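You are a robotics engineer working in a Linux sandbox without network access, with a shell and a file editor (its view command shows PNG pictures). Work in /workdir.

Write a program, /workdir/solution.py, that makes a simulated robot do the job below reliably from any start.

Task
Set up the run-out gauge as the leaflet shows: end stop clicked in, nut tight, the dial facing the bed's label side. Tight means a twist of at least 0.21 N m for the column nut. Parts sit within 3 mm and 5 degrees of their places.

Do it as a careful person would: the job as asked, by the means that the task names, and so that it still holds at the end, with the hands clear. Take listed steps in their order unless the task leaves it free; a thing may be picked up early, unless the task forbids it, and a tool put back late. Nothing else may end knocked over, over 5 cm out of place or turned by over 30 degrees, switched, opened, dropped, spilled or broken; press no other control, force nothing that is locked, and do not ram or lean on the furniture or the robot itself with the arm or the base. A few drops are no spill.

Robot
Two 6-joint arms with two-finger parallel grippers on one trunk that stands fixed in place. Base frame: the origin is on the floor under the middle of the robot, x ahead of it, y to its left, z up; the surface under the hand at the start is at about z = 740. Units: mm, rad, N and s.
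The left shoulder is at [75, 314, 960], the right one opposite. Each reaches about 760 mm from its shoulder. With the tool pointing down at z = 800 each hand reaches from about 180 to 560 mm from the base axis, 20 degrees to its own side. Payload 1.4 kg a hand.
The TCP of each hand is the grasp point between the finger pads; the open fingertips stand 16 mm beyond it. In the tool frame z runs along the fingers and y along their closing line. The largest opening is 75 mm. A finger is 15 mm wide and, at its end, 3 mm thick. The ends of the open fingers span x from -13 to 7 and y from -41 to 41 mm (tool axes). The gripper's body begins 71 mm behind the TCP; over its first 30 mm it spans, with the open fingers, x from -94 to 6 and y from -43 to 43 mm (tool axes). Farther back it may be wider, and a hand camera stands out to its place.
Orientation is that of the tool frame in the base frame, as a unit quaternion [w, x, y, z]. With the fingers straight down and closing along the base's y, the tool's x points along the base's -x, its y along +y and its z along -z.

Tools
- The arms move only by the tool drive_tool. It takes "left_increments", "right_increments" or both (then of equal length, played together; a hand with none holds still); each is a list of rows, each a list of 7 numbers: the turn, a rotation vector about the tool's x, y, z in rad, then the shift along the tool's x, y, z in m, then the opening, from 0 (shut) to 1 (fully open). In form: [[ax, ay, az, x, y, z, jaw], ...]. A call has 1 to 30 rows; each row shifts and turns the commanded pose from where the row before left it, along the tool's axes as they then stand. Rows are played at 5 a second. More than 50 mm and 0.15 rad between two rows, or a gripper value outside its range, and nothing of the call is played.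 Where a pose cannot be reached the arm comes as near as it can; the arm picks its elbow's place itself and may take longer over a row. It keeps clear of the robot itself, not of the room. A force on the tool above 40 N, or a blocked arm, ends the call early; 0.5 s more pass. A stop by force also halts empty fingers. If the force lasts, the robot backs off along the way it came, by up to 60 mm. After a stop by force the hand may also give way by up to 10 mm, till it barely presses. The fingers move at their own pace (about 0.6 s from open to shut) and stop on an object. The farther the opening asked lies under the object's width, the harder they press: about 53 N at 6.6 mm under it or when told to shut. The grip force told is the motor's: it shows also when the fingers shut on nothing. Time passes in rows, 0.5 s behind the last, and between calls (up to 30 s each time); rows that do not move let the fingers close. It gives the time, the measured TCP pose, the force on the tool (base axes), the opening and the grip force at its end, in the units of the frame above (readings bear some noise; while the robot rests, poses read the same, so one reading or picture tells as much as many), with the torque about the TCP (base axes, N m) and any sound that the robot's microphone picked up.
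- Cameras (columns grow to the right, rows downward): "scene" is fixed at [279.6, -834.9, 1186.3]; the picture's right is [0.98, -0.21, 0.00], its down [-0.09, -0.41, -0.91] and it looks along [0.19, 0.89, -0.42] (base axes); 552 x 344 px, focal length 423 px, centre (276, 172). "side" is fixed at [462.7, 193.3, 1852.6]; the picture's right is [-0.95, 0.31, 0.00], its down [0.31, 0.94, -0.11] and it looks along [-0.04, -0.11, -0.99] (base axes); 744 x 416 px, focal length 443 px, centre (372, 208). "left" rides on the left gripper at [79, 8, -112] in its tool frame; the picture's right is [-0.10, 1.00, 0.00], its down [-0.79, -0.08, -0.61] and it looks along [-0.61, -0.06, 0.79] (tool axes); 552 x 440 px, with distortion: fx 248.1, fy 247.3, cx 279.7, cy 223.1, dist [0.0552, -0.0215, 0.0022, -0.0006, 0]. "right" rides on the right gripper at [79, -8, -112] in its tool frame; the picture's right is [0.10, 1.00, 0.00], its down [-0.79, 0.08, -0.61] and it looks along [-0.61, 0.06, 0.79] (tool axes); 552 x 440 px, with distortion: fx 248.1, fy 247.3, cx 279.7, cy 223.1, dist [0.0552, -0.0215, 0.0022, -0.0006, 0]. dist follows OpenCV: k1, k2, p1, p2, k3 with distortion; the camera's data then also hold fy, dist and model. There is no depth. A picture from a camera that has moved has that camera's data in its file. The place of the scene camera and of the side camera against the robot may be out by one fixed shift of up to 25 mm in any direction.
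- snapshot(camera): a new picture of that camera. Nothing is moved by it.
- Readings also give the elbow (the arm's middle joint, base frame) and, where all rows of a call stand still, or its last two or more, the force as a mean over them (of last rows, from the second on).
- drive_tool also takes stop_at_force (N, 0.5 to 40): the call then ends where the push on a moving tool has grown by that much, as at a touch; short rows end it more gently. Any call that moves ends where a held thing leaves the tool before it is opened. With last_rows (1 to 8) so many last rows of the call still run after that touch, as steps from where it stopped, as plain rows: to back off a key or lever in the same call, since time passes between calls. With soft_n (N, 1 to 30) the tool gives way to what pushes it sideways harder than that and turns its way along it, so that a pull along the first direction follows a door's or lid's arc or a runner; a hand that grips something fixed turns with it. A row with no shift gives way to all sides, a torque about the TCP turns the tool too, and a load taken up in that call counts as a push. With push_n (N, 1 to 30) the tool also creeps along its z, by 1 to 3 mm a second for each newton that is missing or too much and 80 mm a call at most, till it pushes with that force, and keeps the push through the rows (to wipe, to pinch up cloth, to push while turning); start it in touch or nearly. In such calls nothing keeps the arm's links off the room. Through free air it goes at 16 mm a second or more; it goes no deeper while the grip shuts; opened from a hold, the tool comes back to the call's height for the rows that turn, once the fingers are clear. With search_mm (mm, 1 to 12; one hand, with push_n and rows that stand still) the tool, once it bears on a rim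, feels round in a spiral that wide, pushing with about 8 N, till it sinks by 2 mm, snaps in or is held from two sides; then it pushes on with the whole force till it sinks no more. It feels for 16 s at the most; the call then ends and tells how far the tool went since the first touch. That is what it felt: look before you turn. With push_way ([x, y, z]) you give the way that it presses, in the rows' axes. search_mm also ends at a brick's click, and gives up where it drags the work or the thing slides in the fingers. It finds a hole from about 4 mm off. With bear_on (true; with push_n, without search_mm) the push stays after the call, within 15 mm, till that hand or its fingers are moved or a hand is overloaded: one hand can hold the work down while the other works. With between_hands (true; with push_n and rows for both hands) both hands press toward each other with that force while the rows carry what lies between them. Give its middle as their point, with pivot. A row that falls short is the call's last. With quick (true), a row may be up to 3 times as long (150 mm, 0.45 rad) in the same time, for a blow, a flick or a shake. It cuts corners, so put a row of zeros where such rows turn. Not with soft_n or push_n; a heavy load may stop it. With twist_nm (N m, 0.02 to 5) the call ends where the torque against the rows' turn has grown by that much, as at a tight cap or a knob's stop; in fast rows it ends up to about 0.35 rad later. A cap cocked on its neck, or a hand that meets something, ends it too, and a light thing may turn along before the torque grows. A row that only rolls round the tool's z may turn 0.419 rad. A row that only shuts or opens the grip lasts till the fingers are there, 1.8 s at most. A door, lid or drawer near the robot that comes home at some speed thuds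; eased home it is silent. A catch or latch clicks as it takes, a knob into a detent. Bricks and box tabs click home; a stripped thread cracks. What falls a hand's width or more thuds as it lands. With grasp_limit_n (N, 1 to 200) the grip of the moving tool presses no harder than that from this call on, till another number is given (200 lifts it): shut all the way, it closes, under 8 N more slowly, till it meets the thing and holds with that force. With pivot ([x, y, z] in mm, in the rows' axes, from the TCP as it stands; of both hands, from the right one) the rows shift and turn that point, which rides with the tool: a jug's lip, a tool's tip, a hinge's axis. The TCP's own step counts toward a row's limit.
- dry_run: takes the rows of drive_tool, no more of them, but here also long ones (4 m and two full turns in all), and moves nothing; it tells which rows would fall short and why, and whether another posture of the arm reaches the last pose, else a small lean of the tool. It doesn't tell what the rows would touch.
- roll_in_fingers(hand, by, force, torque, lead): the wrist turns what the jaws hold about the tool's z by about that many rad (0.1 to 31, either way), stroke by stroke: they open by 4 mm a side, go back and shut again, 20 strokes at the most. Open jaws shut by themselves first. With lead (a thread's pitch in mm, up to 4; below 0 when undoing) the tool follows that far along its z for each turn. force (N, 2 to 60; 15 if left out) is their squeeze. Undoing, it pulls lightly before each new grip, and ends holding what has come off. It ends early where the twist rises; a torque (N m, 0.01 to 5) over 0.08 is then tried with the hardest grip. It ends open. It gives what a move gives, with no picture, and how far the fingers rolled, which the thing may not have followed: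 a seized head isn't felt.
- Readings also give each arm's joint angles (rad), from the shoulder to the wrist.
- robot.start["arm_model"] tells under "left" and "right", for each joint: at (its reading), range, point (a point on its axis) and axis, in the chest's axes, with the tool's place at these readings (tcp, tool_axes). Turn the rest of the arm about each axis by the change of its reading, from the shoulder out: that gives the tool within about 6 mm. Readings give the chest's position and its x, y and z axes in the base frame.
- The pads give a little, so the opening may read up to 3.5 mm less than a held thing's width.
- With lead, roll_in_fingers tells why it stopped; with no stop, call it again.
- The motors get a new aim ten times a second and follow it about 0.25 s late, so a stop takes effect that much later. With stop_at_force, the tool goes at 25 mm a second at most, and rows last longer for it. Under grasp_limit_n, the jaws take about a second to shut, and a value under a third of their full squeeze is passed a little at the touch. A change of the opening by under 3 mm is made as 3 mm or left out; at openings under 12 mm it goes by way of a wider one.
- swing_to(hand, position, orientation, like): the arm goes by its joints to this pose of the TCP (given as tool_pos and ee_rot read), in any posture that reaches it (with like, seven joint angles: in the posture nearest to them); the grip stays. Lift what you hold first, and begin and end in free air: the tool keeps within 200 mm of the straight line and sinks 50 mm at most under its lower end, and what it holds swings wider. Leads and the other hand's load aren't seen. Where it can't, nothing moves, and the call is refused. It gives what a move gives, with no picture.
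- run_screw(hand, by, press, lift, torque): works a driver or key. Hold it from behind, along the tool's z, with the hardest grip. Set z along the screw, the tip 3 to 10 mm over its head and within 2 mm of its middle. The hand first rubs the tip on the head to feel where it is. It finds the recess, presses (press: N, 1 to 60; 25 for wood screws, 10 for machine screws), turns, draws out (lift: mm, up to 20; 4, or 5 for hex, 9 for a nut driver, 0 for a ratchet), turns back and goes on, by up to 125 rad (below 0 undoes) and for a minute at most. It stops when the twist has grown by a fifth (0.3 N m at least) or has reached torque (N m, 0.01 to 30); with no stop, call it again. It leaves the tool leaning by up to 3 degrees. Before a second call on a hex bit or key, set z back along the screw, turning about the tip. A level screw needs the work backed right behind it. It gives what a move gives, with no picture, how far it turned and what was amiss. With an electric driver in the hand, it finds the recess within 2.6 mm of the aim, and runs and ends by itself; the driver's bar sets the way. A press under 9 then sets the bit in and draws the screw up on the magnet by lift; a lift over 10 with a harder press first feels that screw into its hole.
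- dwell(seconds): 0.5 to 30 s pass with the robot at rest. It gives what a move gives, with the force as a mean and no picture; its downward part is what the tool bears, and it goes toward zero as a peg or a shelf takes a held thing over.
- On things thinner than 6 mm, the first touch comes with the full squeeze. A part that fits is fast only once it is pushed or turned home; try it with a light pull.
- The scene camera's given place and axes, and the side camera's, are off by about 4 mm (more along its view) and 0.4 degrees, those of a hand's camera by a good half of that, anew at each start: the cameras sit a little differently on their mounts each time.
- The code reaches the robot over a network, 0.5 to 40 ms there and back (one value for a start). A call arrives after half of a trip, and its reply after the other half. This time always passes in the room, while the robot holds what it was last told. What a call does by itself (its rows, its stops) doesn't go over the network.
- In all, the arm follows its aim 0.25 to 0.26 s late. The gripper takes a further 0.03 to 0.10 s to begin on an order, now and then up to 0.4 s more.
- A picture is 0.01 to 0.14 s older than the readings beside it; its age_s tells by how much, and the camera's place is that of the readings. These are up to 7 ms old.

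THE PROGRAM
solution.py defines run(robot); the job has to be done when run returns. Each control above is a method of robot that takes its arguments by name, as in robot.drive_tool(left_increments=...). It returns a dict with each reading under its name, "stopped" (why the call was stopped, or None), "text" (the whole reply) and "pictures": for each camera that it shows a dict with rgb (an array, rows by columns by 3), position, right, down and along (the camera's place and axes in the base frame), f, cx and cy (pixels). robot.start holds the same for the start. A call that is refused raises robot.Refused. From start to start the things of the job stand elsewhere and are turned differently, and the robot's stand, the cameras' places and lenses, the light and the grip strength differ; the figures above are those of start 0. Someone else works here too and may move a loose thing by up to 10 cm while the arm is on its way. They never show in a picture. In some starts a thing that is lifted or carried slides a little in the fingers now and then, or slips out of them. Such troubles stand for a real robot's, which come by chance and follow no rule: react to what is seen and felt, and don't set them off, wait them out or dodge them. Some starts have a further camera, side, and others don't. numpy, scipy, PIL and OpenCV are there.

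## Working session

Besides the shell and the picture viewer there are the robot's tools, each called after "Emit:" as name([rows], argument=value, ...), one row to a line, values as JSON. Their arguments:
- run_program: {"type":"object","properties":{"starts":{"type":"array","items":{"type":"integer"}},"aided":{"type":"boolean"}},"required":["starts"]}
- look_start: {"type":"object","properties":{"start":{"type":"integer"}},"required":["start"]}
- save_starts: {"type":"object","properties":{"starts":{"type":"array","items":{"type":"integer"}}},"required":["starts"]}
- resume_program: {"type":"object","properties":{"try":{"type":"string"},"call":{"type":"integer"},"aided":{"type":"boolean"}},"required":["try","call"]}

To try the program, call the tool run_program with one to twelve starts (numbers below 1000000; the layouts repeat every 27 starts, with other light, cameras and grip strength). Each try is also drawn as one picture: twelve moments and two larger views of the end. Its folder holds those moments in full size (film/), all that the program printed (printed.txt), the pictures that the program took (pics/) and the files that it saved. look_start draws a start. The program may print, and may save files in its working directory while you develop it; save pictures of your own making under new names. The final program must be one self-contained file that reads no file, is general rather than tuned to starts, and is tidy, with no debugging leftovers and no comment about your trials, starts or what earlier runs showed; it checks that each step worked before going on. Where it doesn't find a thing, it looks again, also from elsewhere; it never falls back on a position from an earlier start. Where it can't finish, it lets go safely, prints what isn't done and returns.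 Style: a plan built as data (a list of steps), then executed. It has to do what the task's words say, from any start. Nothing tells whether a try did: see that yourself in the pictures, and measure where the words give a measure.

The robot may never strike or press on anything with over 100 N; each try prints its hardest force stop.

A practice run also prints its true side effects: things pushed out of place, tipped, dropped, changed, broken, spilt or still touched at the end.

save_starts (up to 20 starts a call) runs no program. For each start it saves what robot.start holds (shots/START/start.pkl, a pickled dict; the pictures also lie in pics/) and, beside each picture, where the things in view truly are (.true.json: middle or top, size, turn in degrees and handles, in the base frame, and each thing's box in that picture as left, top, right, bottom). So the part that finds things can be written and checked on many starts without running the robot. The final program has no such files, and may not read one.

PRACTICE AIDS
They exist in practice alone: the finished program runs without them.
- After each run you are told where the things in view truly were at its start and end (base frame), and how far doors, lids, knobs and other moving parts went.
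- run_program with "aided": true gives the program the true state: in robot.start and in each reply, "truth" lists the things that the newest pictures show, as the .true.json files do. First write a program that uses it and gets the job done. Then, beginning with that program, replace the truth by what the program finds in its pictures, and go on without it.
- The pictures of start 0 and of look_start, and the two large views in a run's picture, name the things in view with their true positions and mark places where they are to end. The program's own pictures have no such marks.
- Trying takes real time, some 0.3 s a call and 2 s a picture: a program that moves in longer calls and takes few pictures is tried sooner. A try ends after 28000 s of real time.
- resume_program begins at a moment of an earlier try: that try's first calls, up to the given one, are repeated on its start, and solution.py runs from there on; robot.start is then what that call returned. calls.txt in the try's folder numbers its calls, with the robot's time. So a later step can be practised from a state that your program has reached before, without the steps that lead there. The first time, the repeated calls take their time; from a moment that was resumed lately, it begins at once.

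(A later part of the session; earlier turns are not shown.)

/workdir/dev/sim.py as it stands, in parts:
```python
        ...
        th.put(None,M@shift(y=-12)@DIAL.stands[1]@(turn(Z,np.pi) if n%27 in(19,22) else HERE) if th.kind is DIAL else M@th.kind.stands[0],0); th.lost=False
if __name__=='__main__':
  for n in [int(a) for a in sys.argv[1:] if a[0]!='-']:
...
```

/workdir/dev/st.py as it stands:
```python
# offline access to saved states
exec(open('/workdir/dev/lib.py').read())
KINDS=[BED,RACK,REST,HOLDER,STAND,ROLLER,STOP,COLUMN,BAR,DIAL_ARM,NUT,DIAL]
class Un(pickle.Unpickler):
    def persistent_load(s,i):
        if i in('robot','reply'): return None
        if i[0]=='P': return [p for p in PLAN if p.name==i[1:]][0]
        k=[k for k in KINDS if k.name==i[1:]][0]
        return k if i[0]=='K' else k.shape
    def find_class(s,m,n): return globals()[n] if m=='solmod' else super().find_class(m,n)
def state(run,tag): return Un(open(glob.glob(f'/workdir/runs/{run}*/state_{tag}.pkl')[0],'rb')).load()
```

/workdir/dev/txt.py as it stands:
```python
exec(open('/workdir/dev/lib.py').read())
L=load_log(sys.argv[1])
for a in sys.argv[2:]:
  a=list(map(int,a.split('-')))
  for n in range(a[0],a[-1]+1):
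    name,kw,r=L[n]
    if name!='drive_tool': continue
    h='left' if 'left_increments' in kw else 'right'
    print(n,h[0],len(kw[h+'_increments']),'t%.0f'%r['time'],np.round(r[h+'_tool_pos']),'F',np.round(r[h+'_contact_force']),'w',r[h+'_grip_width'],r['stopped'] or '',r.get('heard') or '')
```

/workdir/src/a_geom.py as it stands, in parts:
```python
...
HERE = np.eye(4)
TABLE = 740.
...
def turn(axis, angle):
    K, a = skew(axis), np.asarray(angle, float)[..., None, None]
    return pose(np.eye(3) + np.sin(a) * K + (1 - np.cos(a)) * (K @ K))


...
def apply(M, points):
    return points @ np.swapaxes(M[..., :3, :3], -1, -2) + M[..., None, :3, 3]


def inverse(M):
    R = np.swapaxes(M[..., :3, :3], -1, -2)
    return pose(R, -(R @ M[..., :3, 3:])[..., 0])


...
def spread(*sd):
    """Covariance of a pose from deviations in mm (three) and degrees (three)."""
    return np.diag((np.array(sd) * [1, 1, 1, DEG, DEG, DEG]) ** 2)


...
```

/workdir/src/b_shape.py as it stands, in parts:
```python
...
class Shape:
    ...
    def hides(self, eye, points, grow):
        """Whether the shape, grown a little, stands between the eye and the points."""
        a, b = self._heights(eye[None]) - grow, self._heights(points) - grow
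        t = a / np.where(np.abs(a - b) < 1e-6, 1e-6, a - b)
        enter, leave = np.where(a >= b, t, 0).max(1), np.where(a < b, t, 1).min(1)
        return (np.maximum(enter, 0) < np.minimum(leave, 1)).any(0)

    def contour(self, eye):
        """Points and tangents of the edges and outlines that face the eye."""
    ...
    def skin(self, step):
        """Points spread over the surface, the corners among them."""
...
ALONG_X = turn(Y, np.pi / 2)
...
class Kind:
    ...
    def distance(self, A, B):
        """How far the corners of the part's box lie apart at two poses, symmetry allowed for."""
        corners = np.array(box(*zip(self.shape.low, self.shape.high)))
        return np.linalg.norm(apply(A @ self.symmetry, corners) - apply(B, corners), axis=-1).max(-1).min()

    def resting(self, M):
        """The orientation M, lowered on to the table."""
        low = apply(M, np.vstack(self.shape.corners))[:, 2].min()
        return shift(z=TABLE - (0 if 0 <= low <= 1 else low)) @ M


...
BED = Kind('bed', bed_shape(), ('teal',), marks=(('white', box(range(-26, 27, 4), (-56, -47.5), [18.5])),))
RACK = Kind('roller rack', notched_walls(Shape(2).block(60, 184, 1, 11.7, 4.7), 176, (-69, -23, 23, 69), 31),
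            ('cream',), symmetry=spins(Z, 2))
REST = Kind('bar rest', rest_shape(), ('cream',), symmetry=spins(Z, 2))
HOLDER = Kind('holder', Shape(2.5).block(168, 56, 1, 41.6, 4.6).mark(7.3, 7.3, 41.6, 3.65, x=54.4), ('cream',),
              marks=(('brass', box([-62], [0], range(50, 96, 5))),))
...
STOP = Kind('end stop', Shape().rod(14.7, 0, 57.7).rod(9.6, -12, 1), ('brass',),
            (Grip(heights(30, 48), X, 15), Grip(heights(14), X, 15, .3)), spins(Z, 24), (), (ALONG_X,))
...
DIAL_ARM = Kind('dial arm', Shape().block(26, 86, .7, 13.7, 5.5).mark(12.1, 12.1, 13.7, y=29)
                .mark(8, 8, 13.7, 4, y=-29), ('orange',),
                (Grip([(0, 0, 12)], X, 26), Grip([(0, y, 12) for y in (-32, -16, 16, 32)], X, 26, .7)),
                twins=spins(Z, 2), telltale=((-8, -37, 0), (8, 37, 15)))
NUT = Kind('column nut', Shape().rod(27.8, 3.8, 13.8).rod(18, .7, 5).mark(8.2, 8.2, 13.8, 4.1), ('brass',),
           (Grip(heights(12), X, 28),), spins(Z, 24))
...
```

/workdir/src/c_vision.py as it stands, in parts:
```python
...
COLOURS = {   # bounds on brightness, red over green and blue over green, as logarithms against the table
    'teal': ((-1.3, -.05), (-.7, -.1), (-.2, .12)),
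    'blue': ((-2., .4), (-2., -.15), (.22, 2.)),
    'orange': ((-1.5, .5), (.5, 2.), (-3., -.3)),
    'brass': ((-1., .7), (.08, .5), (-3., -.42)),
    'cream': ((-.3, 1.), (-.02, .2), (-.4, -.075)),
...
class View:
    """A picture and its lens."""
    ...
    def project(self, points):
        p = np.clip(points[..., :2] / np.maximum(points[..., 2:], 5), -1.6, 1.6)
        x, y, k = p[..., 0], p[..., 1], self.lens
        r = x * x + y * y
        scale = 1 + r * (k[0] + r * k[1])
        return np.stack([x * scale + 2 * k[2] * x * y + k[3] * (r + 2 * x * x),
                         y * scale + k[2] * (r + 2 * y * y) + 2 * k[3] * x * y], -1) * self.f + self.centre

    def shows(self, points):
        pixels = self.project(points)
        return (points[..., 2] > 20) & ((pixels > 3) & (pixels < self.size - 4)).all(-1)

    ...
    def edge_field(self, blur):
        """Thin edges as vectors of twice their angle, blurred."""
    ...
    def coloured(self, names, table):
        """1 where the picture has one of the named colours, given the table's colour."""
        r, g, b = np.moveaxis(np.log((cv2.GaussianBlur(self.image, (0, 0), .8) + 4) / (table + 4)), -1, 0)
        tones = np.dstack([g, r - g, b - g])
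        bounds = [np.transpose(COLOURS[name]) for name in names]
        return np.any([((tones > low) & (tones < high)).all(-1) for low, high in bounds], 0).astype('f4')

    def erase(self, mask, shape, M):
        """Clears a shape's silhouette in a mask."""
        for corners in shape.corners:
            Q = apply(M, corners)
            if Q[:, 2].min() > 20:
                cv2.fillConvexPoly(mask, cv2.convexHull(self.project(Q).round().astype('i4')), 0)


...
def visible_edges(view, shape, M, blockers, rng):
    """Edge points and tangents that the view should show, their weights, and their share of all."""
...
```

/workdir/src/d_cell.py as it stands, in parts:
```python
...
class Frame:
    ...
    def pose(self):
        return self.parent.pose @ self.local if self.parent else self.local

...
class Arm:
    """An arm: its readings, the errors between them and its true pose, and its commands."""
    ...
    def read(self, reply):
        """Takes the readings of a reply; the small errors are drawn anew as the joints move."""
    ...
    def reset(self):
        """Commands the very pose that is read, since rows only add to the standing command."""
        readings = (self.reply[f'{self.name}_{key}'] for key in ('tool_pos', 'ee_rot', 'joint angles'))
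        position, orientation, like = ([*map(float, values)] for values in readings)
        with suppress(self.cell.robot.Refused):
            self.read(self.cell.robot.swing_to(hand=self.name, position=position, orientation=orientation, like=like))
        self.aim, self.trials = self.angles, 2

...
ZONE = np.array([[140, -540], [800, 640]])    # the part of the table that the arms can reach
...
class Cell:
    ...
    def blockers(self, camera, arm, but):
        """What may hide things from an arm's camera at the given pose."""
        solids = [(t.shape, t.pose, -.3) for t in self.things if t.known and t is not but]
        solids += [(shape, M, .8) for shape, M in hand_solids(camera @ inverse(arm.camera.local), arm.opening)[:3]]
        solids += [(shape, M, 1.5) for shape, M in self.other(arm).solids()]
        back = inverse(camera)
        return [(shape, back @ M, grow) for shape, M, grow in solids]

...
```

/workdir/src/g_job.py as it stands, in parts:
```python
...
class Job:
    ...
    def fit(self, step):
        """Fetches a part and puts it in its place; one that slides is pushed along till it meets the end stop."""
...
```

```bash
cd /workdir && cat > dev/dd.py <<'EOF'
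# dropped-part data
exec(open('/workdir/dev/st.py').read())
def note(*a): pass
def drop(start,i,v):
    f=glob.glob(f'/workdir/runs/0[23][09]_start{start}/drop_{i}_{v}.pkl')
    return Un(open(f[0],'rb')).load() if f else None
def all_drops():
    return sorted({(int(f.split('start')[1].split('/')[0]),int(f.split('drop_')[1].split('_')[0])) for f in glob.glob('/workdir/runs/0[23][09]_start*/drop_*.pkl')})
def tile(ims,cols,path='/workdir/v/t.png'):
    h=max(i.shape[0] for i in ims); w=max(i.shape[1] for i in ims); rows=(len(ims)+cols-1)//cols
    out=np.zeros((rows*h,cols*w,3),np.uint8)
    for k,i in enumerate(ims): out[k//cols*h:k//cols*h+i.shape[0],k%cols*w:k%cols*w+i.shape[1]]=i
    cv2.imwrite(path,out)
EOF
cat > dev/u1.py <<'EOF'
exec(open('/workdir/dev/dd.py').read())
ims=[]
for s,i in ((62,3),(62,9),(65,4),(66,11),(67,7),(67,14)):
    job,eye,th,pic,T,hint=drop(s,i,0); view=View(pic); im=pic['rgb'][...,::-1].copy()
    if T: cv2.circle(im,tuple(view.project(apply(inverse(eye.camera.pose),np.array([T['centre']])))[0].astype(int)),35,(0,0,255),1)
    cv2.putText(im,f'{s} {i} {th.kind.name}',(5,20),0,.6,(0,255,255),1); ims.append(im)
tile(ims,3)
EOF
OMP_NUM_THREADS=1 python dev/u1.py
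```

```text
(no output)
```

View /workdir/v/t.png

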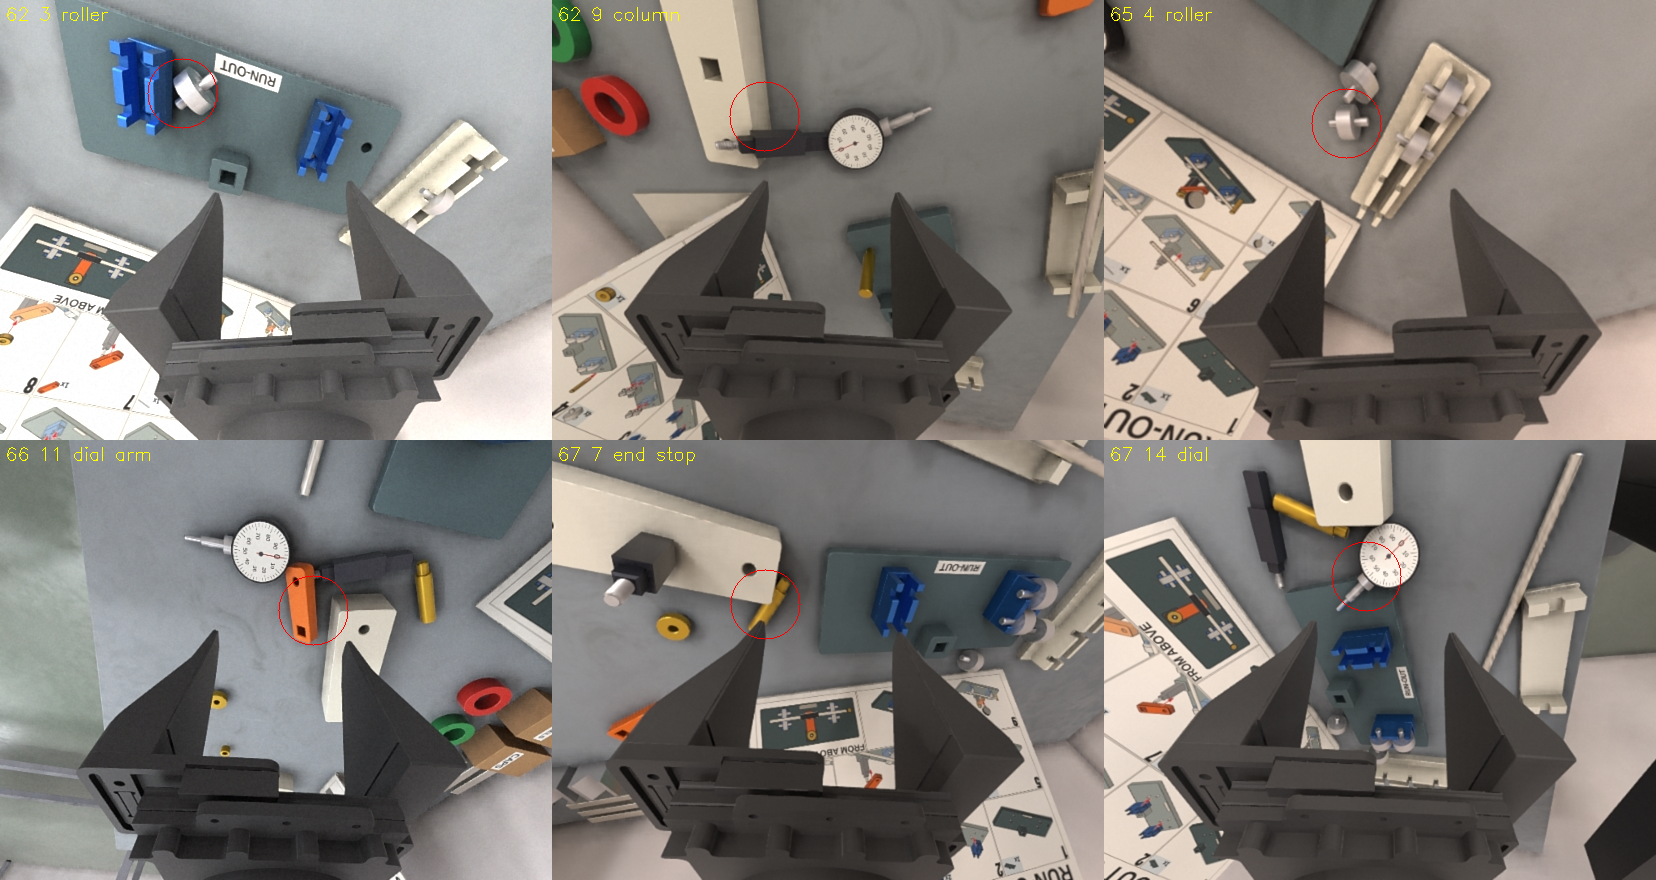

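```bash
cd /workdir && export OMP_NUM_THREADS=1; python dev/txt.py 028_start42 118-123; python dev/txt.py 028_start50 130-135; for d in runs/028* runs/027*; do echo $d $(grep -c wider $d/notes.txt) $(grep "held, off" $d/notes.txt | awk '{print $5,$7,$9}' | tr -d '[]' | tr '\n' '|'); done
```

```text
118 l 2 t152 [505. 257. 784.] F [-1.  2.  1.] w 39.3  
119 l 7 t154 [504. 257. 819.] F [ 0. -0. -1.] w 39.3  
121 l 11 t156 [436. 111. 886.] F [-1.  1. -0.] w 0.0 stopped in row 7 (left hand): the held thing left the tool; the commanded pose is now the measured one 
122 l 2 t157 [436. 111. 886.] F [-0. -0. -0.] w 0.0  
123 r 2 t158 [ 247. -408.  993.] F [-2. -1. -2.] w 24.1  
130 l 2 t183 [322. 445. 783.] F [1. 0. 0.] w 39.2  
131 l 7 t185 [323. 444. 820.] F [ 0.  1. -2.] w 39.2  
133 l 16 t187 [336. 428. 870.] F [ 2.  0. -0.] w 0.0 stopped in row 4 (left hand): the held thing left the tool; the commanded pose is now the measured one 
134 l 2 t188 [336. 428. 870.] F [-0. -0.  1.] w 0.0  
135 r 2 t189 [ 230. -401.  993.] F [1. 0. 0.] w 24.1  
runs/028_start28 1 -0.1 -0.1 0.1|0.1 0.9 -0.0|-2.2 -0.1 0.6|-1.9 -0.2 0.3|-0.3 -0.2 0.4|-0.6 -0.1 0.2|-0.4 1.0 0.1|0.1 1.2 -0.1|-0.3 0.5 1.1|-0.0 1.1 -0.2|-0.8 -0.0 -0.7|-0.4 -0.2 0.0|
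runs/028_start36 1 -0.1 0.1 0.2|0.0 -0.1 -0.2|-1.8 0.3 -0.3|-0.7 0.1 0.1|0.4 0.1 0.5|-1.2 0.2 -0.1|0.1 0.5 -0.3|0.0 -0.0 0.3|0.6 -0.5 0.3|-0.2 -0.0 0.5|1.0 -6.2 0.9|
runs/028_start42 0 -0.1 0.4 0.2|0.1 0.4 -0.2|-2.7 -0.1 0.2|-1.0 -0.1 0.2|
runs/028_start44 1 -0.2 0.2 0.4|-0.0 1.9 0.4|-1.2 -0.1 0.3|-1.9 -0.2 0.5|-0.3 -0.2 1.0|0.3 -0.0 0.2|0.0 0.0 0.1|-0.1 1.7 0.2|-1.0 -0.1 -0.5|-0.0 -1.1 0.2|0.5 -0.0 -0.5|-0.4 -0.6 -0.3|
runs/028_start45 4 -0.1 0.5 -0.1|-0.1 0.2 0.2|0.0 -0.1 0.2|-1.0 -0.2 -0.1|0.9 -0.1 -0.1|0.6 -0.2 0.1|-0.4 -0.4 0.5|-0.0 0.2 0.2|1.1 0.0 0.0|-0.2 0.2 0.3|0.1 0.8 -0.2|0.1 -1.1 0.0|-0.2 0.4 0.8|
runs/028_start50 0 -0.2 0.7 0.3|0.1 -0.7 -0.2|-0.5 0.1 1.1|-0.1 -0.1 0.4|
runs/027_start32 0 -0.1 -0.2 0.1|-0.0 -1.5 0.1|-1.0 0.0 4.7|-0.6 -0.1 1.2|-1.1 0.1 -0.0|0.7 -0.0 -0.0|-0.2 -0.1 -0.5|0.4 2.9 -0.9|-0.1 1.6 -0.3|-0.2 0.4 0.1|-0.1 0.8 -0.1|0.5 1.3 -0.2|-0.1 0.2 0.8|
runs/027_start35 0 -0.0 2.0 0.1|0.0 0.3 -0.0|-0.7 -0.1 0.3|-0.5 0.0 -0.3|-0.0 0.1 -0.2|-1.2 0.1 0.4|0.2 -0.4 -0.4|-0.0 2.1 0.3|2.0 0.5 0.4|0.0 0.2 0.1|16.0 -6.3 -2.0|
```

```bash
cd /workdir
cat > dev/u2.py <<'EOF'
exec(open('/workdir/dev/dd.py').read())
import copy
ALL_ROUND=Rotation.random(1,random_state=0)
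k=np.arange(400)+.5
ALL_ROUND=(turn(Z,2.39996*k)@turn(Y,np.arccos(1-2*k/400)))[:,:3,2].astype('f4')
@lru_cache(None)
def outlines(shape):
    rng=np.random.default_rng(0); sets=[]; lengths=[]
    for d in ALL_ROUND:
        eye=shape.centre+240*d
        p,t=shape.contour(eye)
        w=np.linalg.norm(np.cross(t,d),axis=1)*~shape.hides(eye,p,-.35)+1e-6
        k=np.searchsorted(np.cumsum(w),(np.arange(144)+.5)/144*w.sum())
        sets.append(np.r_[p[k],p[k]+t[k]].reshape(2,-1,3)); lengths.append(w.sum())
    return np.array(sets,'f4'),np.array(lengths)/max(lengths)
class Shot: pass
def prepare(cell,arm,view,thing):
    s=Shot(); s.view=view; s.camera=arm.camera.pose; s.blockers=cell.blockers(arm.camera.pose,arm,thing)
    colour=view.coloured(thing.kind.colours,arm.table_colour); new=np.ones_like(colour)
    for shape,M,grow in s.blockers:
        if grow>0 or shape not in (BED.shape,HOLDER.shape,RACK.shape,REST.shape): view.erase(colour,shape,M)
        if grow>0: view.erase(new,shape,M)
        else:
            eye=inverse(M)[:3,3]; p=shape.contour(eye)[0]; Q=apply(M,p[~shape.hides(eye,p,-.35)])
            new[tuple(view.project(Q[view.shows(Q)]).round().astype(int).T[::-1])]=0
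    new=cv2.erode(new,np.ones((3,3)))
    view.edge_field(3)
    thin=view._fields[.7]*new[...,None]
    s.fields={b:cv2.GaussianBlur(thin,(0,0),b)*float(np.hypot(1,b)) for b in (.7,1.5,3)}
    s.busy=cv2.blur(np.linalg.norm(thin,axis=-1),(15,15)); s.colour=cv2.blur(colour,(3,3)); s.new=new
    return s
if __name__=='__main__':
  COLOURS['steel']=((-.6,1.),(-.03,.25),(-.2,.1))
  ims=[]
  for s,i in ((62,3),(62,9),(65,4),(66,4),(62,10)):
    job,eye,th,pic,T,hint=drop(s,i,0); view=View(pic); im=pic['rgb'][...,::-1].copy()
    S=prepare(job.cell,eye,view,th)
    ims+= [im[:300],np.dstack([np.clip(np.linalg.norm(S.fields[.7],axis=-1)*300,0,255)]*3).astype('u1')[:300],np.dstack([S.colour*255,(S.busy>.1)*255,0*S.busy]).astype('u1')[:300]]
  tile(ims,3)
EOF
OMP_NUM_THREADS=1 python dev/u2.py
```

```text
(no output)
```

View /workdir/v/t.png

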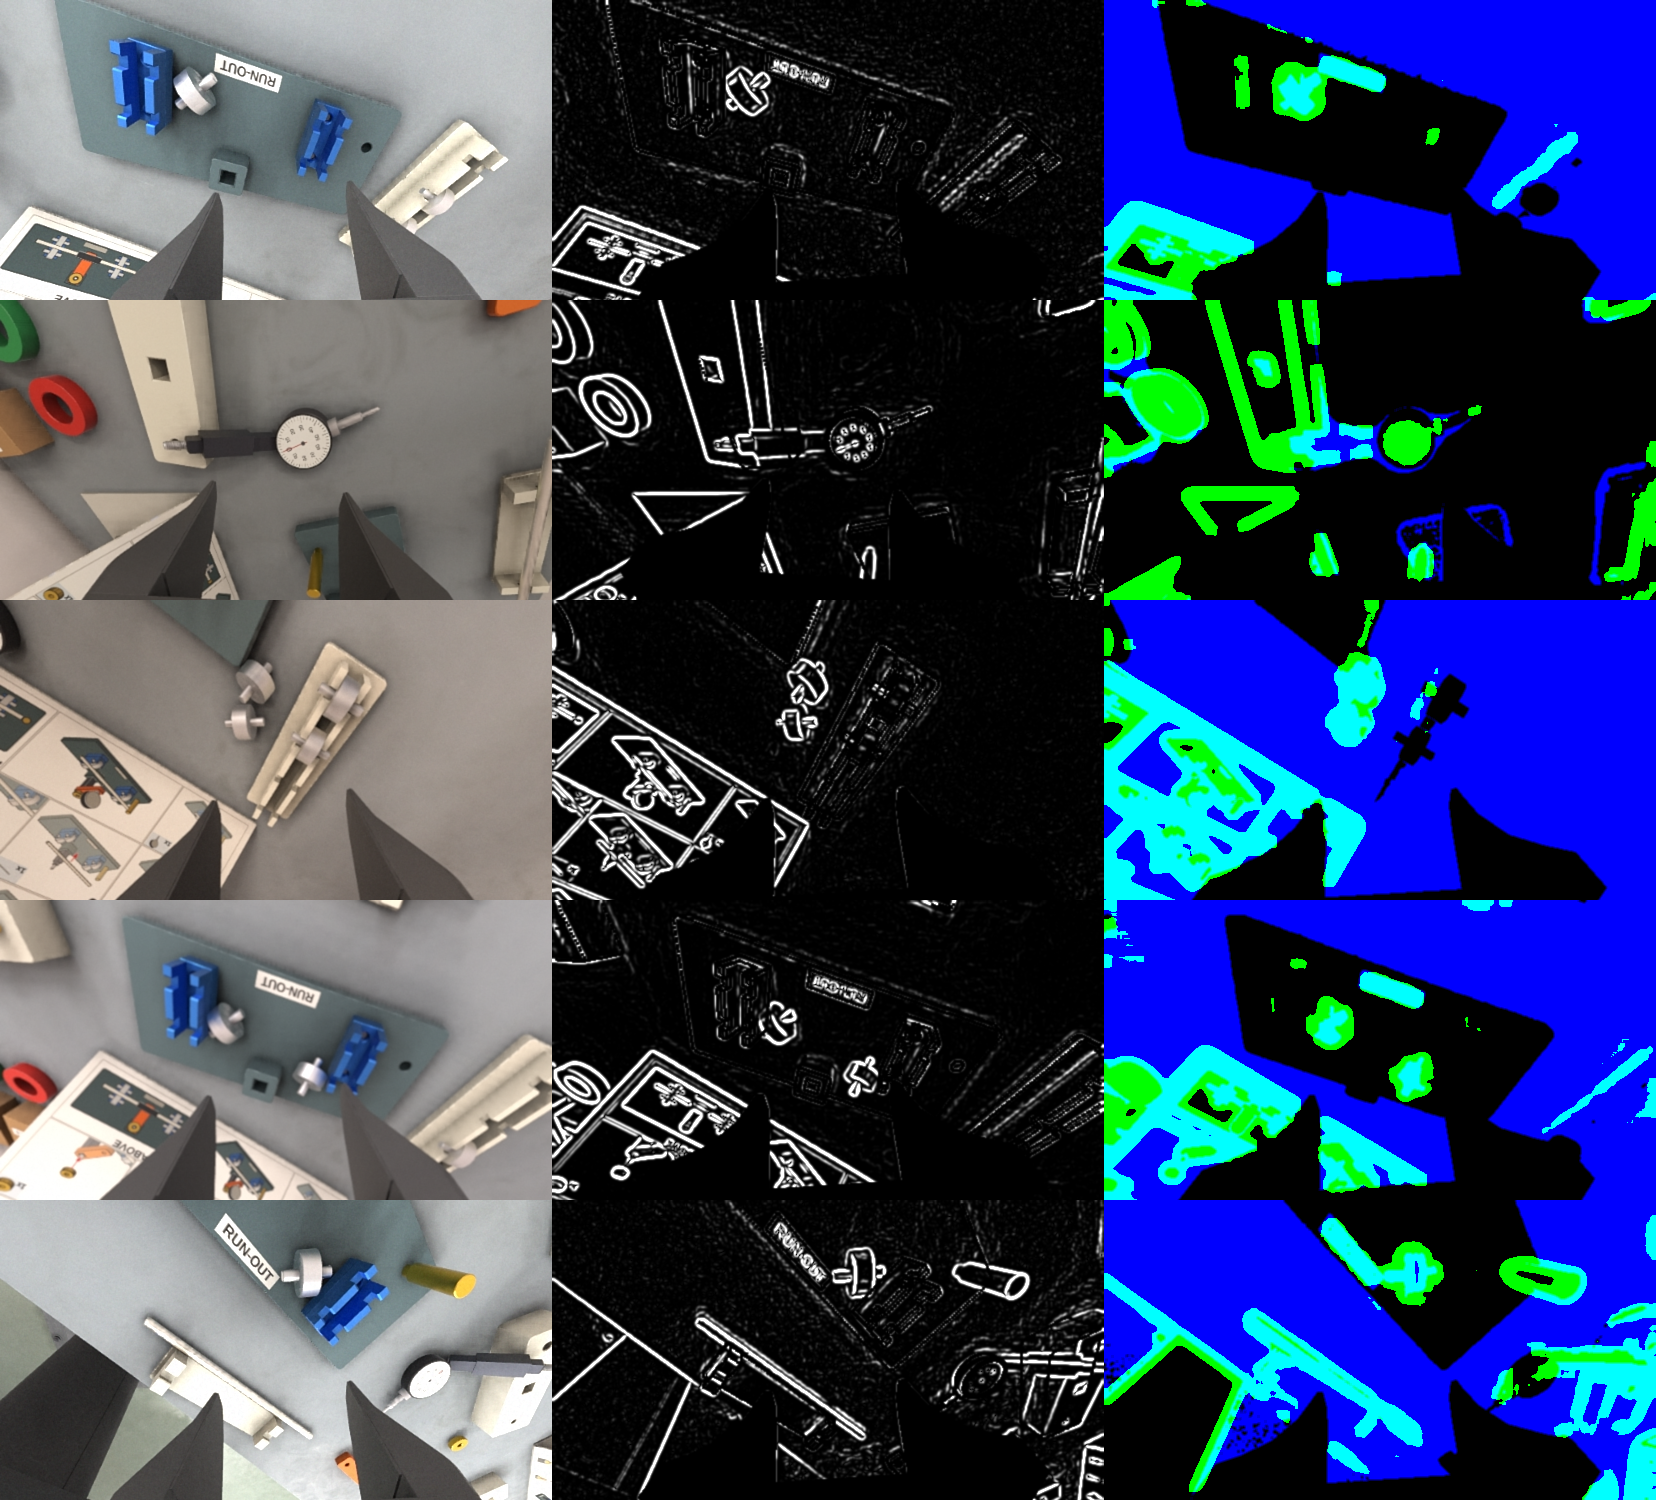

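```bash
cd /workdir && cat > dev/u3.py <<'EOF'
__name__='x'
exec(open('/workdir/dev/u2.py').read())
COLOURS['steel']=((-.6,1.),(-.03,.25),(-.2,.1))
for k,f in ((DIAL_ARM,(turn(Y,np.pi),ALONG_X)),(NUT,(turn(Y,np.pi),ALONG_X)),(STOP,(HERE,turn(Y,np.pi)))): k.falls+=[k.resting(M) for M in f]
def relief(cell):
    heights=np.full(np.ptp(ZONE,axis=0)[::-1],TABLE,'f4')
    solids=[apply(t.pose,c) for t in cell.things if t.known for c in t.shape.corners]
    for c in sorted(solids,key=lambda c:c[:,2].max()):
        cv2.fillConvexPoly(heights,cv2.convexHull((c[:,:2]-ZONE[0]).round().astype('i4')),c[:,2].max())
    return cv2.erode(heights,np.ones((5,5)))
def proj(view,P):
    p=P[...,:2]/np.maximum(P[...,2:],5); r=np.minimum((p*p).sum(-1,keepdims=True),3); k=view.lens.astype('f4')
    return p*(1+r*(k[0]+r*k[1]))*view.f.astype('f4')+view.centre.astype('f4')
def worth(shape,poses,shots,blur,every,inside):
    table,lengths=outlines(shape); total=0
    for s in shots:
        M=(inverse(s.camera)@poses).astype('f4')
        k=((inverse(M)[:,:3,3]-shape.centre).astype('f4')@ALL_ROUND.T).argmax(1)
        P=proj(s.view,apply(M[:,None],table[k,:,::every])); t=P[:,1]-P[:,0]
        f=cv2.remap(s.fields[blur],np.ascontiguousarray(P[:,0]),None,cv2.INTER_LINEAR)
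        x,y=t[...,0],t[...,1]
        e=((f[...,0]*(y*y-x*x)-2*f[...,1]*x*y)/(x*x+y*y+1e-9)).mean(1)
        c=cv2.remap(s.colour,proj(s.view,apply(M,inside)),None,cv2.INTER_LINEAR).mean(1)
        total=total+e*np.sqrt(lengths[k])*(.4+.6*np.minimum(c/.6,1))
    return total/len(shots)
def tumbles(cell,thing,shots,near,radius,N=60000):
    rng,shape,kind=cell.rng,thing.shape,thing.kind; s=shots[0]
    H=relief(cell); skin=shape.skin(min(shape.radius/3,10))-shape.centre; skin=skin[rng.permutation(len(skin))[:80]].astype('f4')
    inside=(shape.centre+.85*skin[:16]).astype('f4')
    spots=np.c_[near[:2]+rng.normal(0,radius/2,(600000,2)),TABLE+rng.uniform(4,50,600000)].astype('f4')
    odds=1
    for s in shots:
        Q=apply(inverse(s.camera).astype('f4'),spots)
        odds=odds*(1e-2*(len(shots)>1)+1e-9+cv2.remap((s.busy>.08)*cv2.dilate(s.colour,np.ones((5,5))),proj(s.view,Q).reshape(600,-1,2),None,cv2.INTER_LINEAR).ravel().astype(float))
    spots=spots[rng.choice(len(spots),N,p=odds/odds.sum())]
    rests=np.array([*kind.stands,*kind.falls])[:,:3,:3]
    R=Rotation.from_rotvec(rng.normal(0,.5,(N,3))*(rng.random((N,1))<.5)).as_matrix()@turn(Z,rng.uniform(0,2*np.pi,N))[:,:3,:3]@rests[rng.integers(len(rests),size=N)]
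    poses=pose(R,spots); 
    for part in np.array_split(poses,N//5000):
        P=apply(part.astype('f4'),skin)
        part[:,2,3]+=(View.read(H,P[...,:2]-ZONE[0].astype('f4'),cv2.INTER_NEAREST)-P[...,2]).max(1)
    C=pose(p=-shape.centre); half=(shape.high-shape.low)/2
    lever=np.sqrt((half**2).sum()-half**2)
    for blur,every,jit,keep,per in ((3,4,0,1200,60),(3,3,4,700,40),(3,3,3,400,30),(1.5,2,2.5,250,25),(1.5,2,2,150,20),(1.5,1,1.5,80,15),(1.5,1,1.2,60,15),(.7,1,.8,40,10),(.7,1,.5,6,1)):
        if jit:
            x=rng.standard_t(2,(12*len(poses),6))*jit*.6*(rng.random((12*len(poses),6))<.6)
            poses=np.r_[poses,np.repeat(poses,12,0)@pose(Rotation.from_rotvec(x[:,3:]*1.5/lever).as_matrix(),x[:,:3]*np.maximum(half/30,1))]
        sc=np.concatenate([worth(shape,part@C,shots,blur,every,inside) for part in np.array_split(poses,len(poses)//2000+1)])
        order=np.argsort(-sc); cells={}; chosen=[]
        for k,key in zip(order,map(tuple,(poses[order,:2,3]//40).astype(int))):
            cells[key]=cells.get(key,0)+1
            if cells[key]<=per*(1 if len(shots)==1 or per==1 else 5): chosen.append(k)
            if len(chosen)==keep: break
        poses,sc=poses[chosen],sc[chosen]
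    return sc,poses@C
def crop(S,shape,M,text,size=200):
    view=S.view; Mc=inverse(S.camera)@M; p,_,_=visible_edges(view,shape,Mc,S.blockers,np.random.default_rng(0))
    c=apply(Mc,shape.centre[None]); uv=view.project(c)[0]; r=max(shape.radius*250/c[0,2]*1.15,30); k=size/2/r
    A=np.array([[k,0,size/2-k*uv[0]],[0,k,size/2-k*uv[1]]]); im=cv2.warpAffine(view.image[...,::-1].astype('u1'),A,(size,size),flags=cv2.INTER_CUBIC)
    for u,v in (view.project(apply(Mc,p))@A[:,:2].T+A[:,2]).astype(int):
        if 0<=u<size and 0<=v<size: im[v,u]=(0,255,0)
    cv2.putText(im,text,(2,12),0,.4,(0,0,255),1); return im
def load(s,i):
    shots=[]
    for v in range(4):
        d=drop(s,i,v)
        if d: job,eye,th,pic,T,hint=d; shots.append(prepare(job.cell,eye,View(pic),th)); shots[-1].v=v
    return job.cell,th,shots,T,hint
if 'u3' in sys.argv[0]:
  ims=[]
  for s,i in all_drops():
    if i not in eval(sys.argv[1]): continue
    cell,th,shots,T,hint=load(s,i); t0=time.time()
    sc,P=tumbles(cell,th,shots[:1],hint,250); t1=time.time()-t0
    mids=apply(P,th.shape.centre[None])[:,0]
    sc2,P2=tumbles(cell,th,shots[:3],mids[0],30,30000); M=P2[0]
    fits=[fit(S.view,th.shape,inverse(S.camera)@M,spread(1,1,1,2,2,2),S.blockers,cell.rng) for S in shots]
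    print(s,i,'%.0fs'%t1,sc[:4],'d',np.linalg.norm(mids[:4,:2]-hint[:2],axis=1).round(),'| %.2f moved %.0f'%(sc2[0],th.kind.distance(M,P[0])),np.array([f.found if f else 0 for f in fits]),'z %.0f'%(apply(M,th.shape.centre[None])[0,2]-TABLE))
    ims+=[crop(shots[0],th.shape,P[0],f'{s} {i}',130),crop(shots[-2],th.shape,M,'',130),crop(shots[-1],th.shape,M,'',130)]
  tile(ims,12)
EOF
OMP_NUM_THREADS=1 python dev/u3.py "(3,4,5,6)"
```

```text
62 3 1s [0.69 0.51 0.5  0.49] d [ 92. 298. 266. 265.] | 0.57 moved 4 [0.9  0.85 0.84 0.81] z 34
62 4 1s [0.65 0.57 0.57 0.4 ] d [ 65. 147. 144. 112.] | 0.45 moved 4 [0.93 0.92 0.94 0.94] z 17
62 5 1s [0.81 0.49 0.38 0.37] d [ 83.  36. 241. 196.] | 0.46 moved 2 [0.93 0.83 0.   0.77] z 17
62 6 1s [0.74 0.73 0.69 0.61] d [93. 93. 42. 91.] | 0.43 moved 5 [0.91 0.85 0.   0.82] z 18
64 3 1s [0.64 0.4  0.4  0.38] d [ 34. 191. 185. 211.] | 0.31 moved 2 [0.85 0.8  0.85 0.  ] z 35
64 4 1s [0.59 0.57 0.57 0.5 ] d [ 68.  65.  70. 230.] | 0.20 moved 2 [0.86 0.   0.   0.  ] z 32
64 5 1s [0.77 0.72 0.43 0.35] d [ 77.  83. 151. 227.] | 0.40 moved 7 [0.82 0.74 0.   0.  ] z 34
64 6 1s [0.52 0.48 0.48 0.47] d [ 37. 182. 119. 178.] | 0.49 moved 3 [0.8  0.84 0.89 0.77] z 16
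65 3 1s [0.53 0.52 0.51 0.49] d [241. 249. 240. 279.] | 0.26 moved 41 [0.17 0.24 0.   0.  ] z 6
65 4 1s [0.64 0.51 0.48 0.47] d [ 57. 286. 287. 307.] | 0.55 moved 2 [0.83 0.83 0.87 0.79] z 17
65 5 1s [0.81 0.47 0.45 0.38] d [ 25.  55.  53. 183.] | 0.81 moved 3 [0.89] z 18Traceback (most recent call last):
  File "/workdir/dev/u3.py", line 79, in <module>
    ims+=[crop(shots[0],th.shape,P[0],f'{s} {i}',130),crop(shots[-2],th.shape,M,'',130),crop(shots[-1],th.shape,M,'',130)]
                                                           ~~~~~^^^^
IndexError: list index out of range
```

View /workdir/v/t.png

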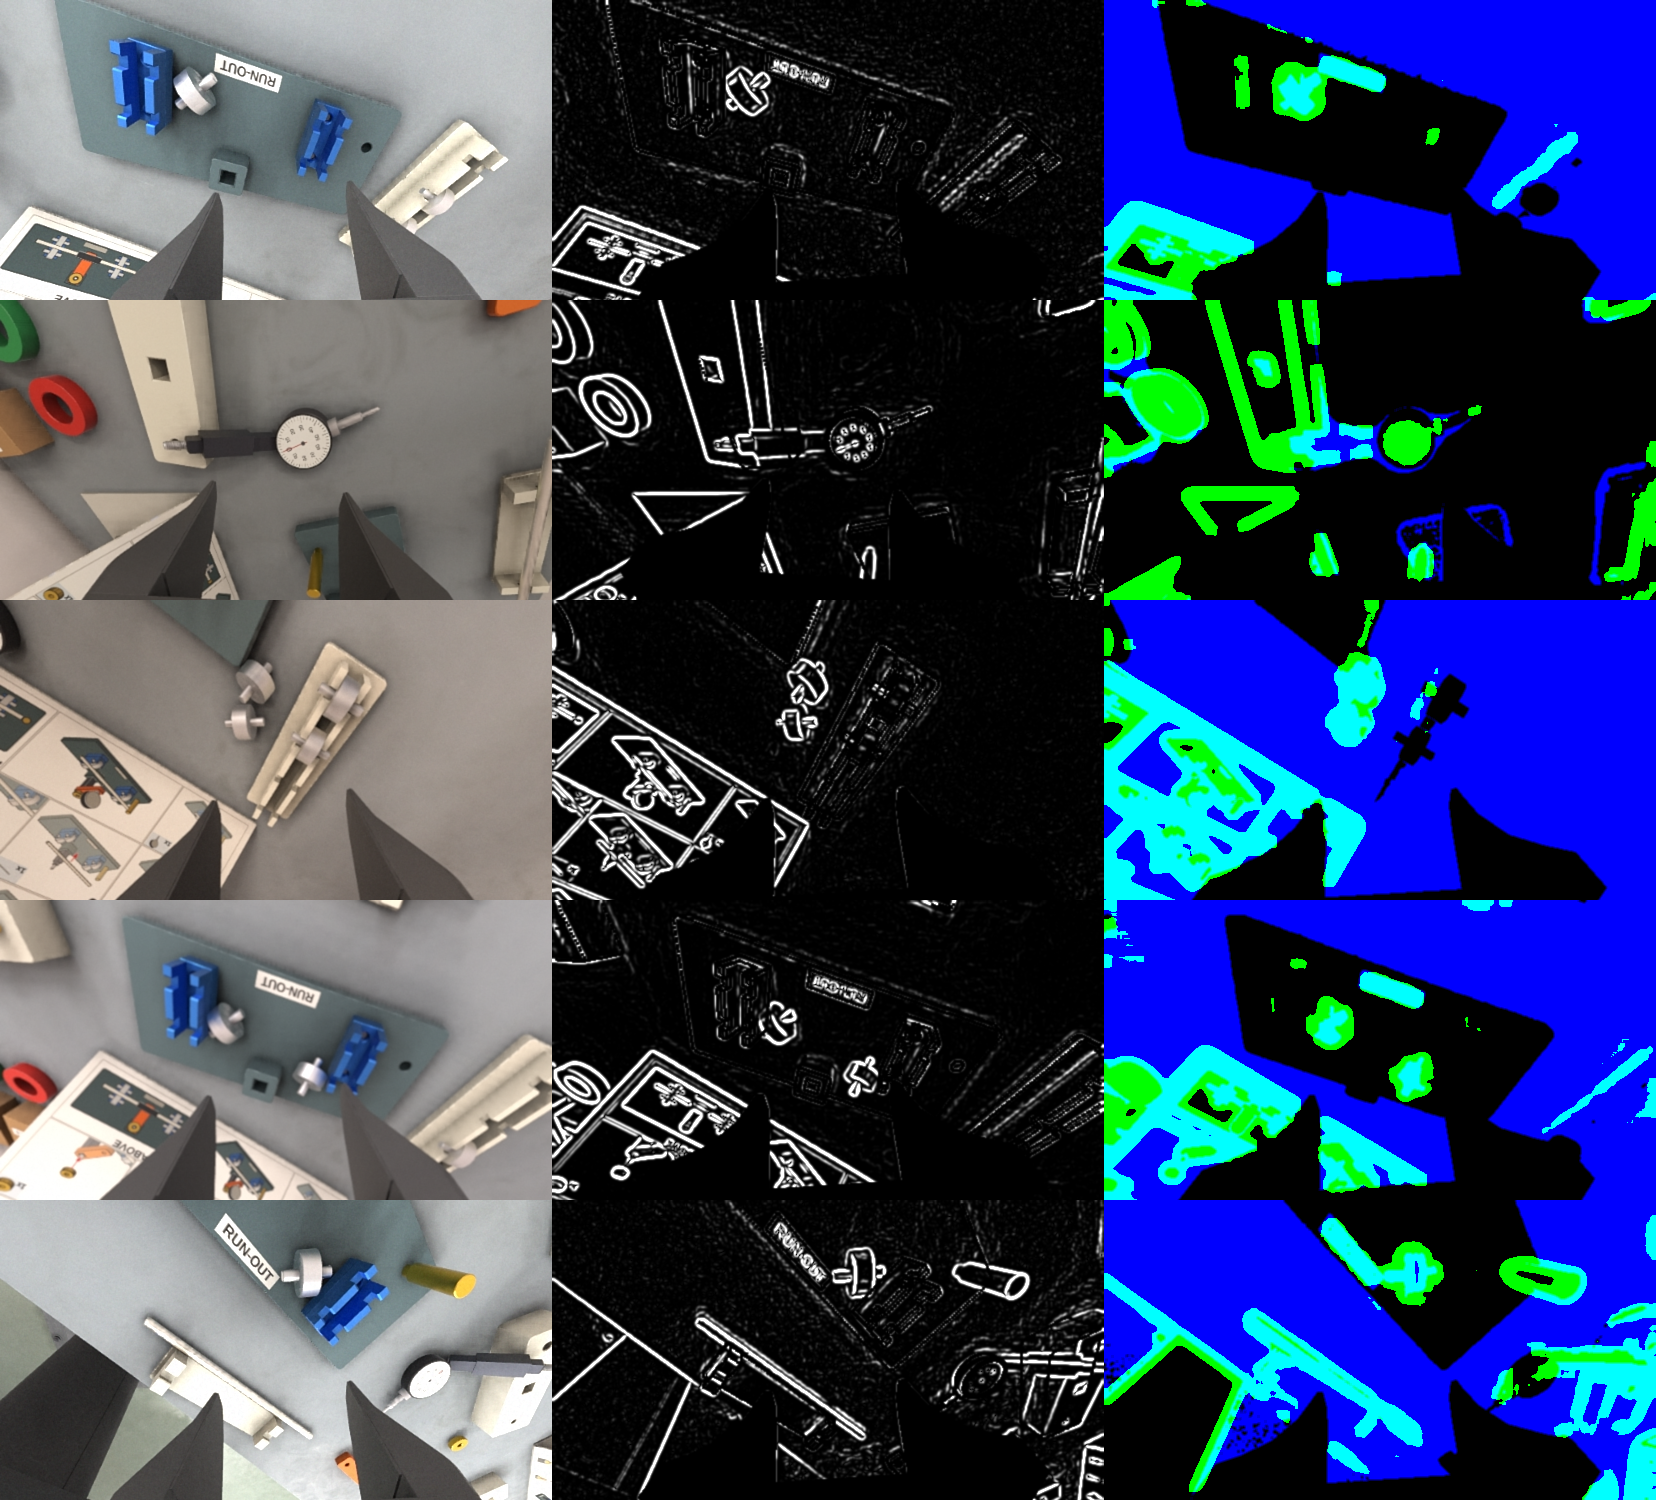

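```bash
cd /workdir && sed -i 's/crop(shots\[-2\]/crop(shots[-min(2,len(shots))]/' dev/u3.py && OMP_NUM_THREADS=1 python dev/u3.py "(1,2,7,9,10,11,12,14)"
```

```text
59 9 1s [0.43 0.41 0.41 0.41] d [316. 267. 291. 286.] | 0.20 moved 113 [0.64 0.78 0.   0.47] z 9
61 9 1s [0.49 0.48 0.48 0.48] d [180. 170. 176. 161.] | 0.28 moved 138 [0.48 0.   0.48 0.  ] z 7
62 7 1s [0.62 0.6  0.55 0.54] d [ 40.  17. 427. 484.] | 0.45 moved 65 [0.8  0.79 0.81 0.9 ] z 54
62 9 1s [0.3  0.26 0.25 0.24] d [ 33. 204. 198.  11.] | 0.18 moved 37 [0.44 0.23 0.38 0.39] z 49
62 10 1s [0.77 0.72 0.68 0.57] d [78. 90. 73. 66.] | 0.63 moved 5 [0.92 0.66 0.9  0.91] z 6
62 11 1s [1.11 0.62 0.59 0.46] d [11. 17. 30. 11.] | 0.69 moved 4 [0.83 0.96 0.79 0.93] z 6
62 12 1s [0.5  0.5  0.47 0.46] d [168. 166. 102. 107.] | 0.21 moved 60 [0.58 0.   0.   0.  ] z -57
62 14 1s [0.65 0.58 0.57 0.57] d [12. 34. 35. 26.] | 0.57 moved 3 [0.71 0.69 0.74 0.73] z 7
64 1 1s [0.61 0.5  0.34 0.34] d [ 63.  67. 312.  47.] | 0.53 moved 3 [0.78 0.84 0.9  0.79] z 21
64 2 1s [0.59 0.54 0.44 0.39] d [39. 48. 54. 24.] | 0.34 moved 10 [0.94 0.   0.9  0.87] z 22
64 7 1s [0.78 0.65 0.57 0.55] d [ 32.  36. 293. 287.] | 0.65 moved 13 [0.74 0.8  0.77 0.  ] z 23
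64 9 1s [0.44 0.43 0.39 0.39] d [206.  62. 209. 215.] | 0.28 moved 61 [0.49 0.   0.34 0.42] z 34
64 10 1s [0.88 0.86 0.81 0.81] d [34. 28. 27. 27.] | 0.65 moved 37 [0.82 0.56 0.69 0.65] z 18
64 12 1s [0.86 0.75 0.57 0.57] d [ 88.  99. 316. 332.] | 0.71 moved 10 [0.74 0.79 0.77 0.85] z 7
64 14 1s [0.56 0.52 0.52 0.5 ] d [ 7. 20. 39. 36.] | 0.25 moved 155 [0.48 0.   0.54 0.56] z 15
65 7 1s [0.6  0.6  0.56 0.5 ] d [  2.   3. 289. 316.] | 0.52 moved 1 [0.75 0.83 0.94 0.88] z 53
65 9 1s [0.31 0.31 0.31 0.3 ] d [303. 370.  98. 357.] | 0.11 moved 68 [0.26 0.   0.   0.  ] z 58
65 10 1s [1.01 0.94 0.89 0.83] d [34. 29. 57. 70.] | 0.67 moved 50 [0.65 0.74 0.65 0.67] z 5
65 11 1s [0.91 0.62 0.53 0.45] d [52. 42. 33. 81.] | 0.95 moved 9 [0.94 0.93 0.98 0.98] z 25
65 12 1s [0.73 0.73 0.62 0.47] d [157. 164. 139. 109.] | 0.49 moved 3 [0.42 0.37 0.36 0.  ] z 18
65 14 1s [0.69 0.67 0.64 0.61] d [ 5.  5.  6. 38.] | 0.65 moved 3 [0.88 0.86 0.88 0.76] z 9
66 7 1s [0.66 0.57 0.47 0.45] d [  2.   7. 199. 218.] | 0.61 moved 6 [0.83 0.89 0.81 0.89] z 36
66 9 1s [0.46 0.44 0.43 0.43] d [ 66. 162. 294. 160.] | 0.34 moved 9 [0.63 0.67 0.59 0.79] z 10
66 10 1s [1.04 1.04 0.96 0.94] d [ 6.  2. 38. 43.] | 0.90 moved 14 [0.91 0.84 0.82 0.84] z 4
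66 11 1s [0.92 0.74 0.53 0.46] d [45. 38. 23. 68.] | 0.87 moved 3 [0.93 0.93 0.98 0.95] z 15
66 12 1s [0.9  0.79 0.72 0.66] d [ 21.  25. 189. 190.] | 0.67 moved 32 [0.76 0.76 0.78 0.73] z 6
66 14 1s [0.64 0.6  0.58 0.56] d [ 7. 52. 43. 19.] | 0.64 moved 3 [0.82 0.73 0.8  0.8 ] z 9
67 7 1s [0.48 0.41 0.4  0.32] d [69. 86. 61. 56.] | 0.60 moved 5 [0.69 0.94 0.71 0.85] z 7
67 9 1s [0.53 0.49 0.43 0.38] d [109. 117. 121. 314.] | 0.36 moved 10 [0.67 0.58 0.65 0.6 ] z 10
67 10 1s [0.81 0.79 0.78 0.77] d [230. 219. 233. 248.] | 0.46 moved 27 [0.37 0.93 0.93 0.  ] z 9
67 12 1s [0.78 0.72 0.68 0.67] d [33. 29. 44. 43.] | 0.76 moved 93 [0.92 0.91 0.95 0.9 ] z 10
67 14 1s [0.58 0.56 0.53 0.51] d [  7.   8.   9. 188.] | 0.39 moved 9 [0.83 0.69 0.67 0.7 ] z 26
```

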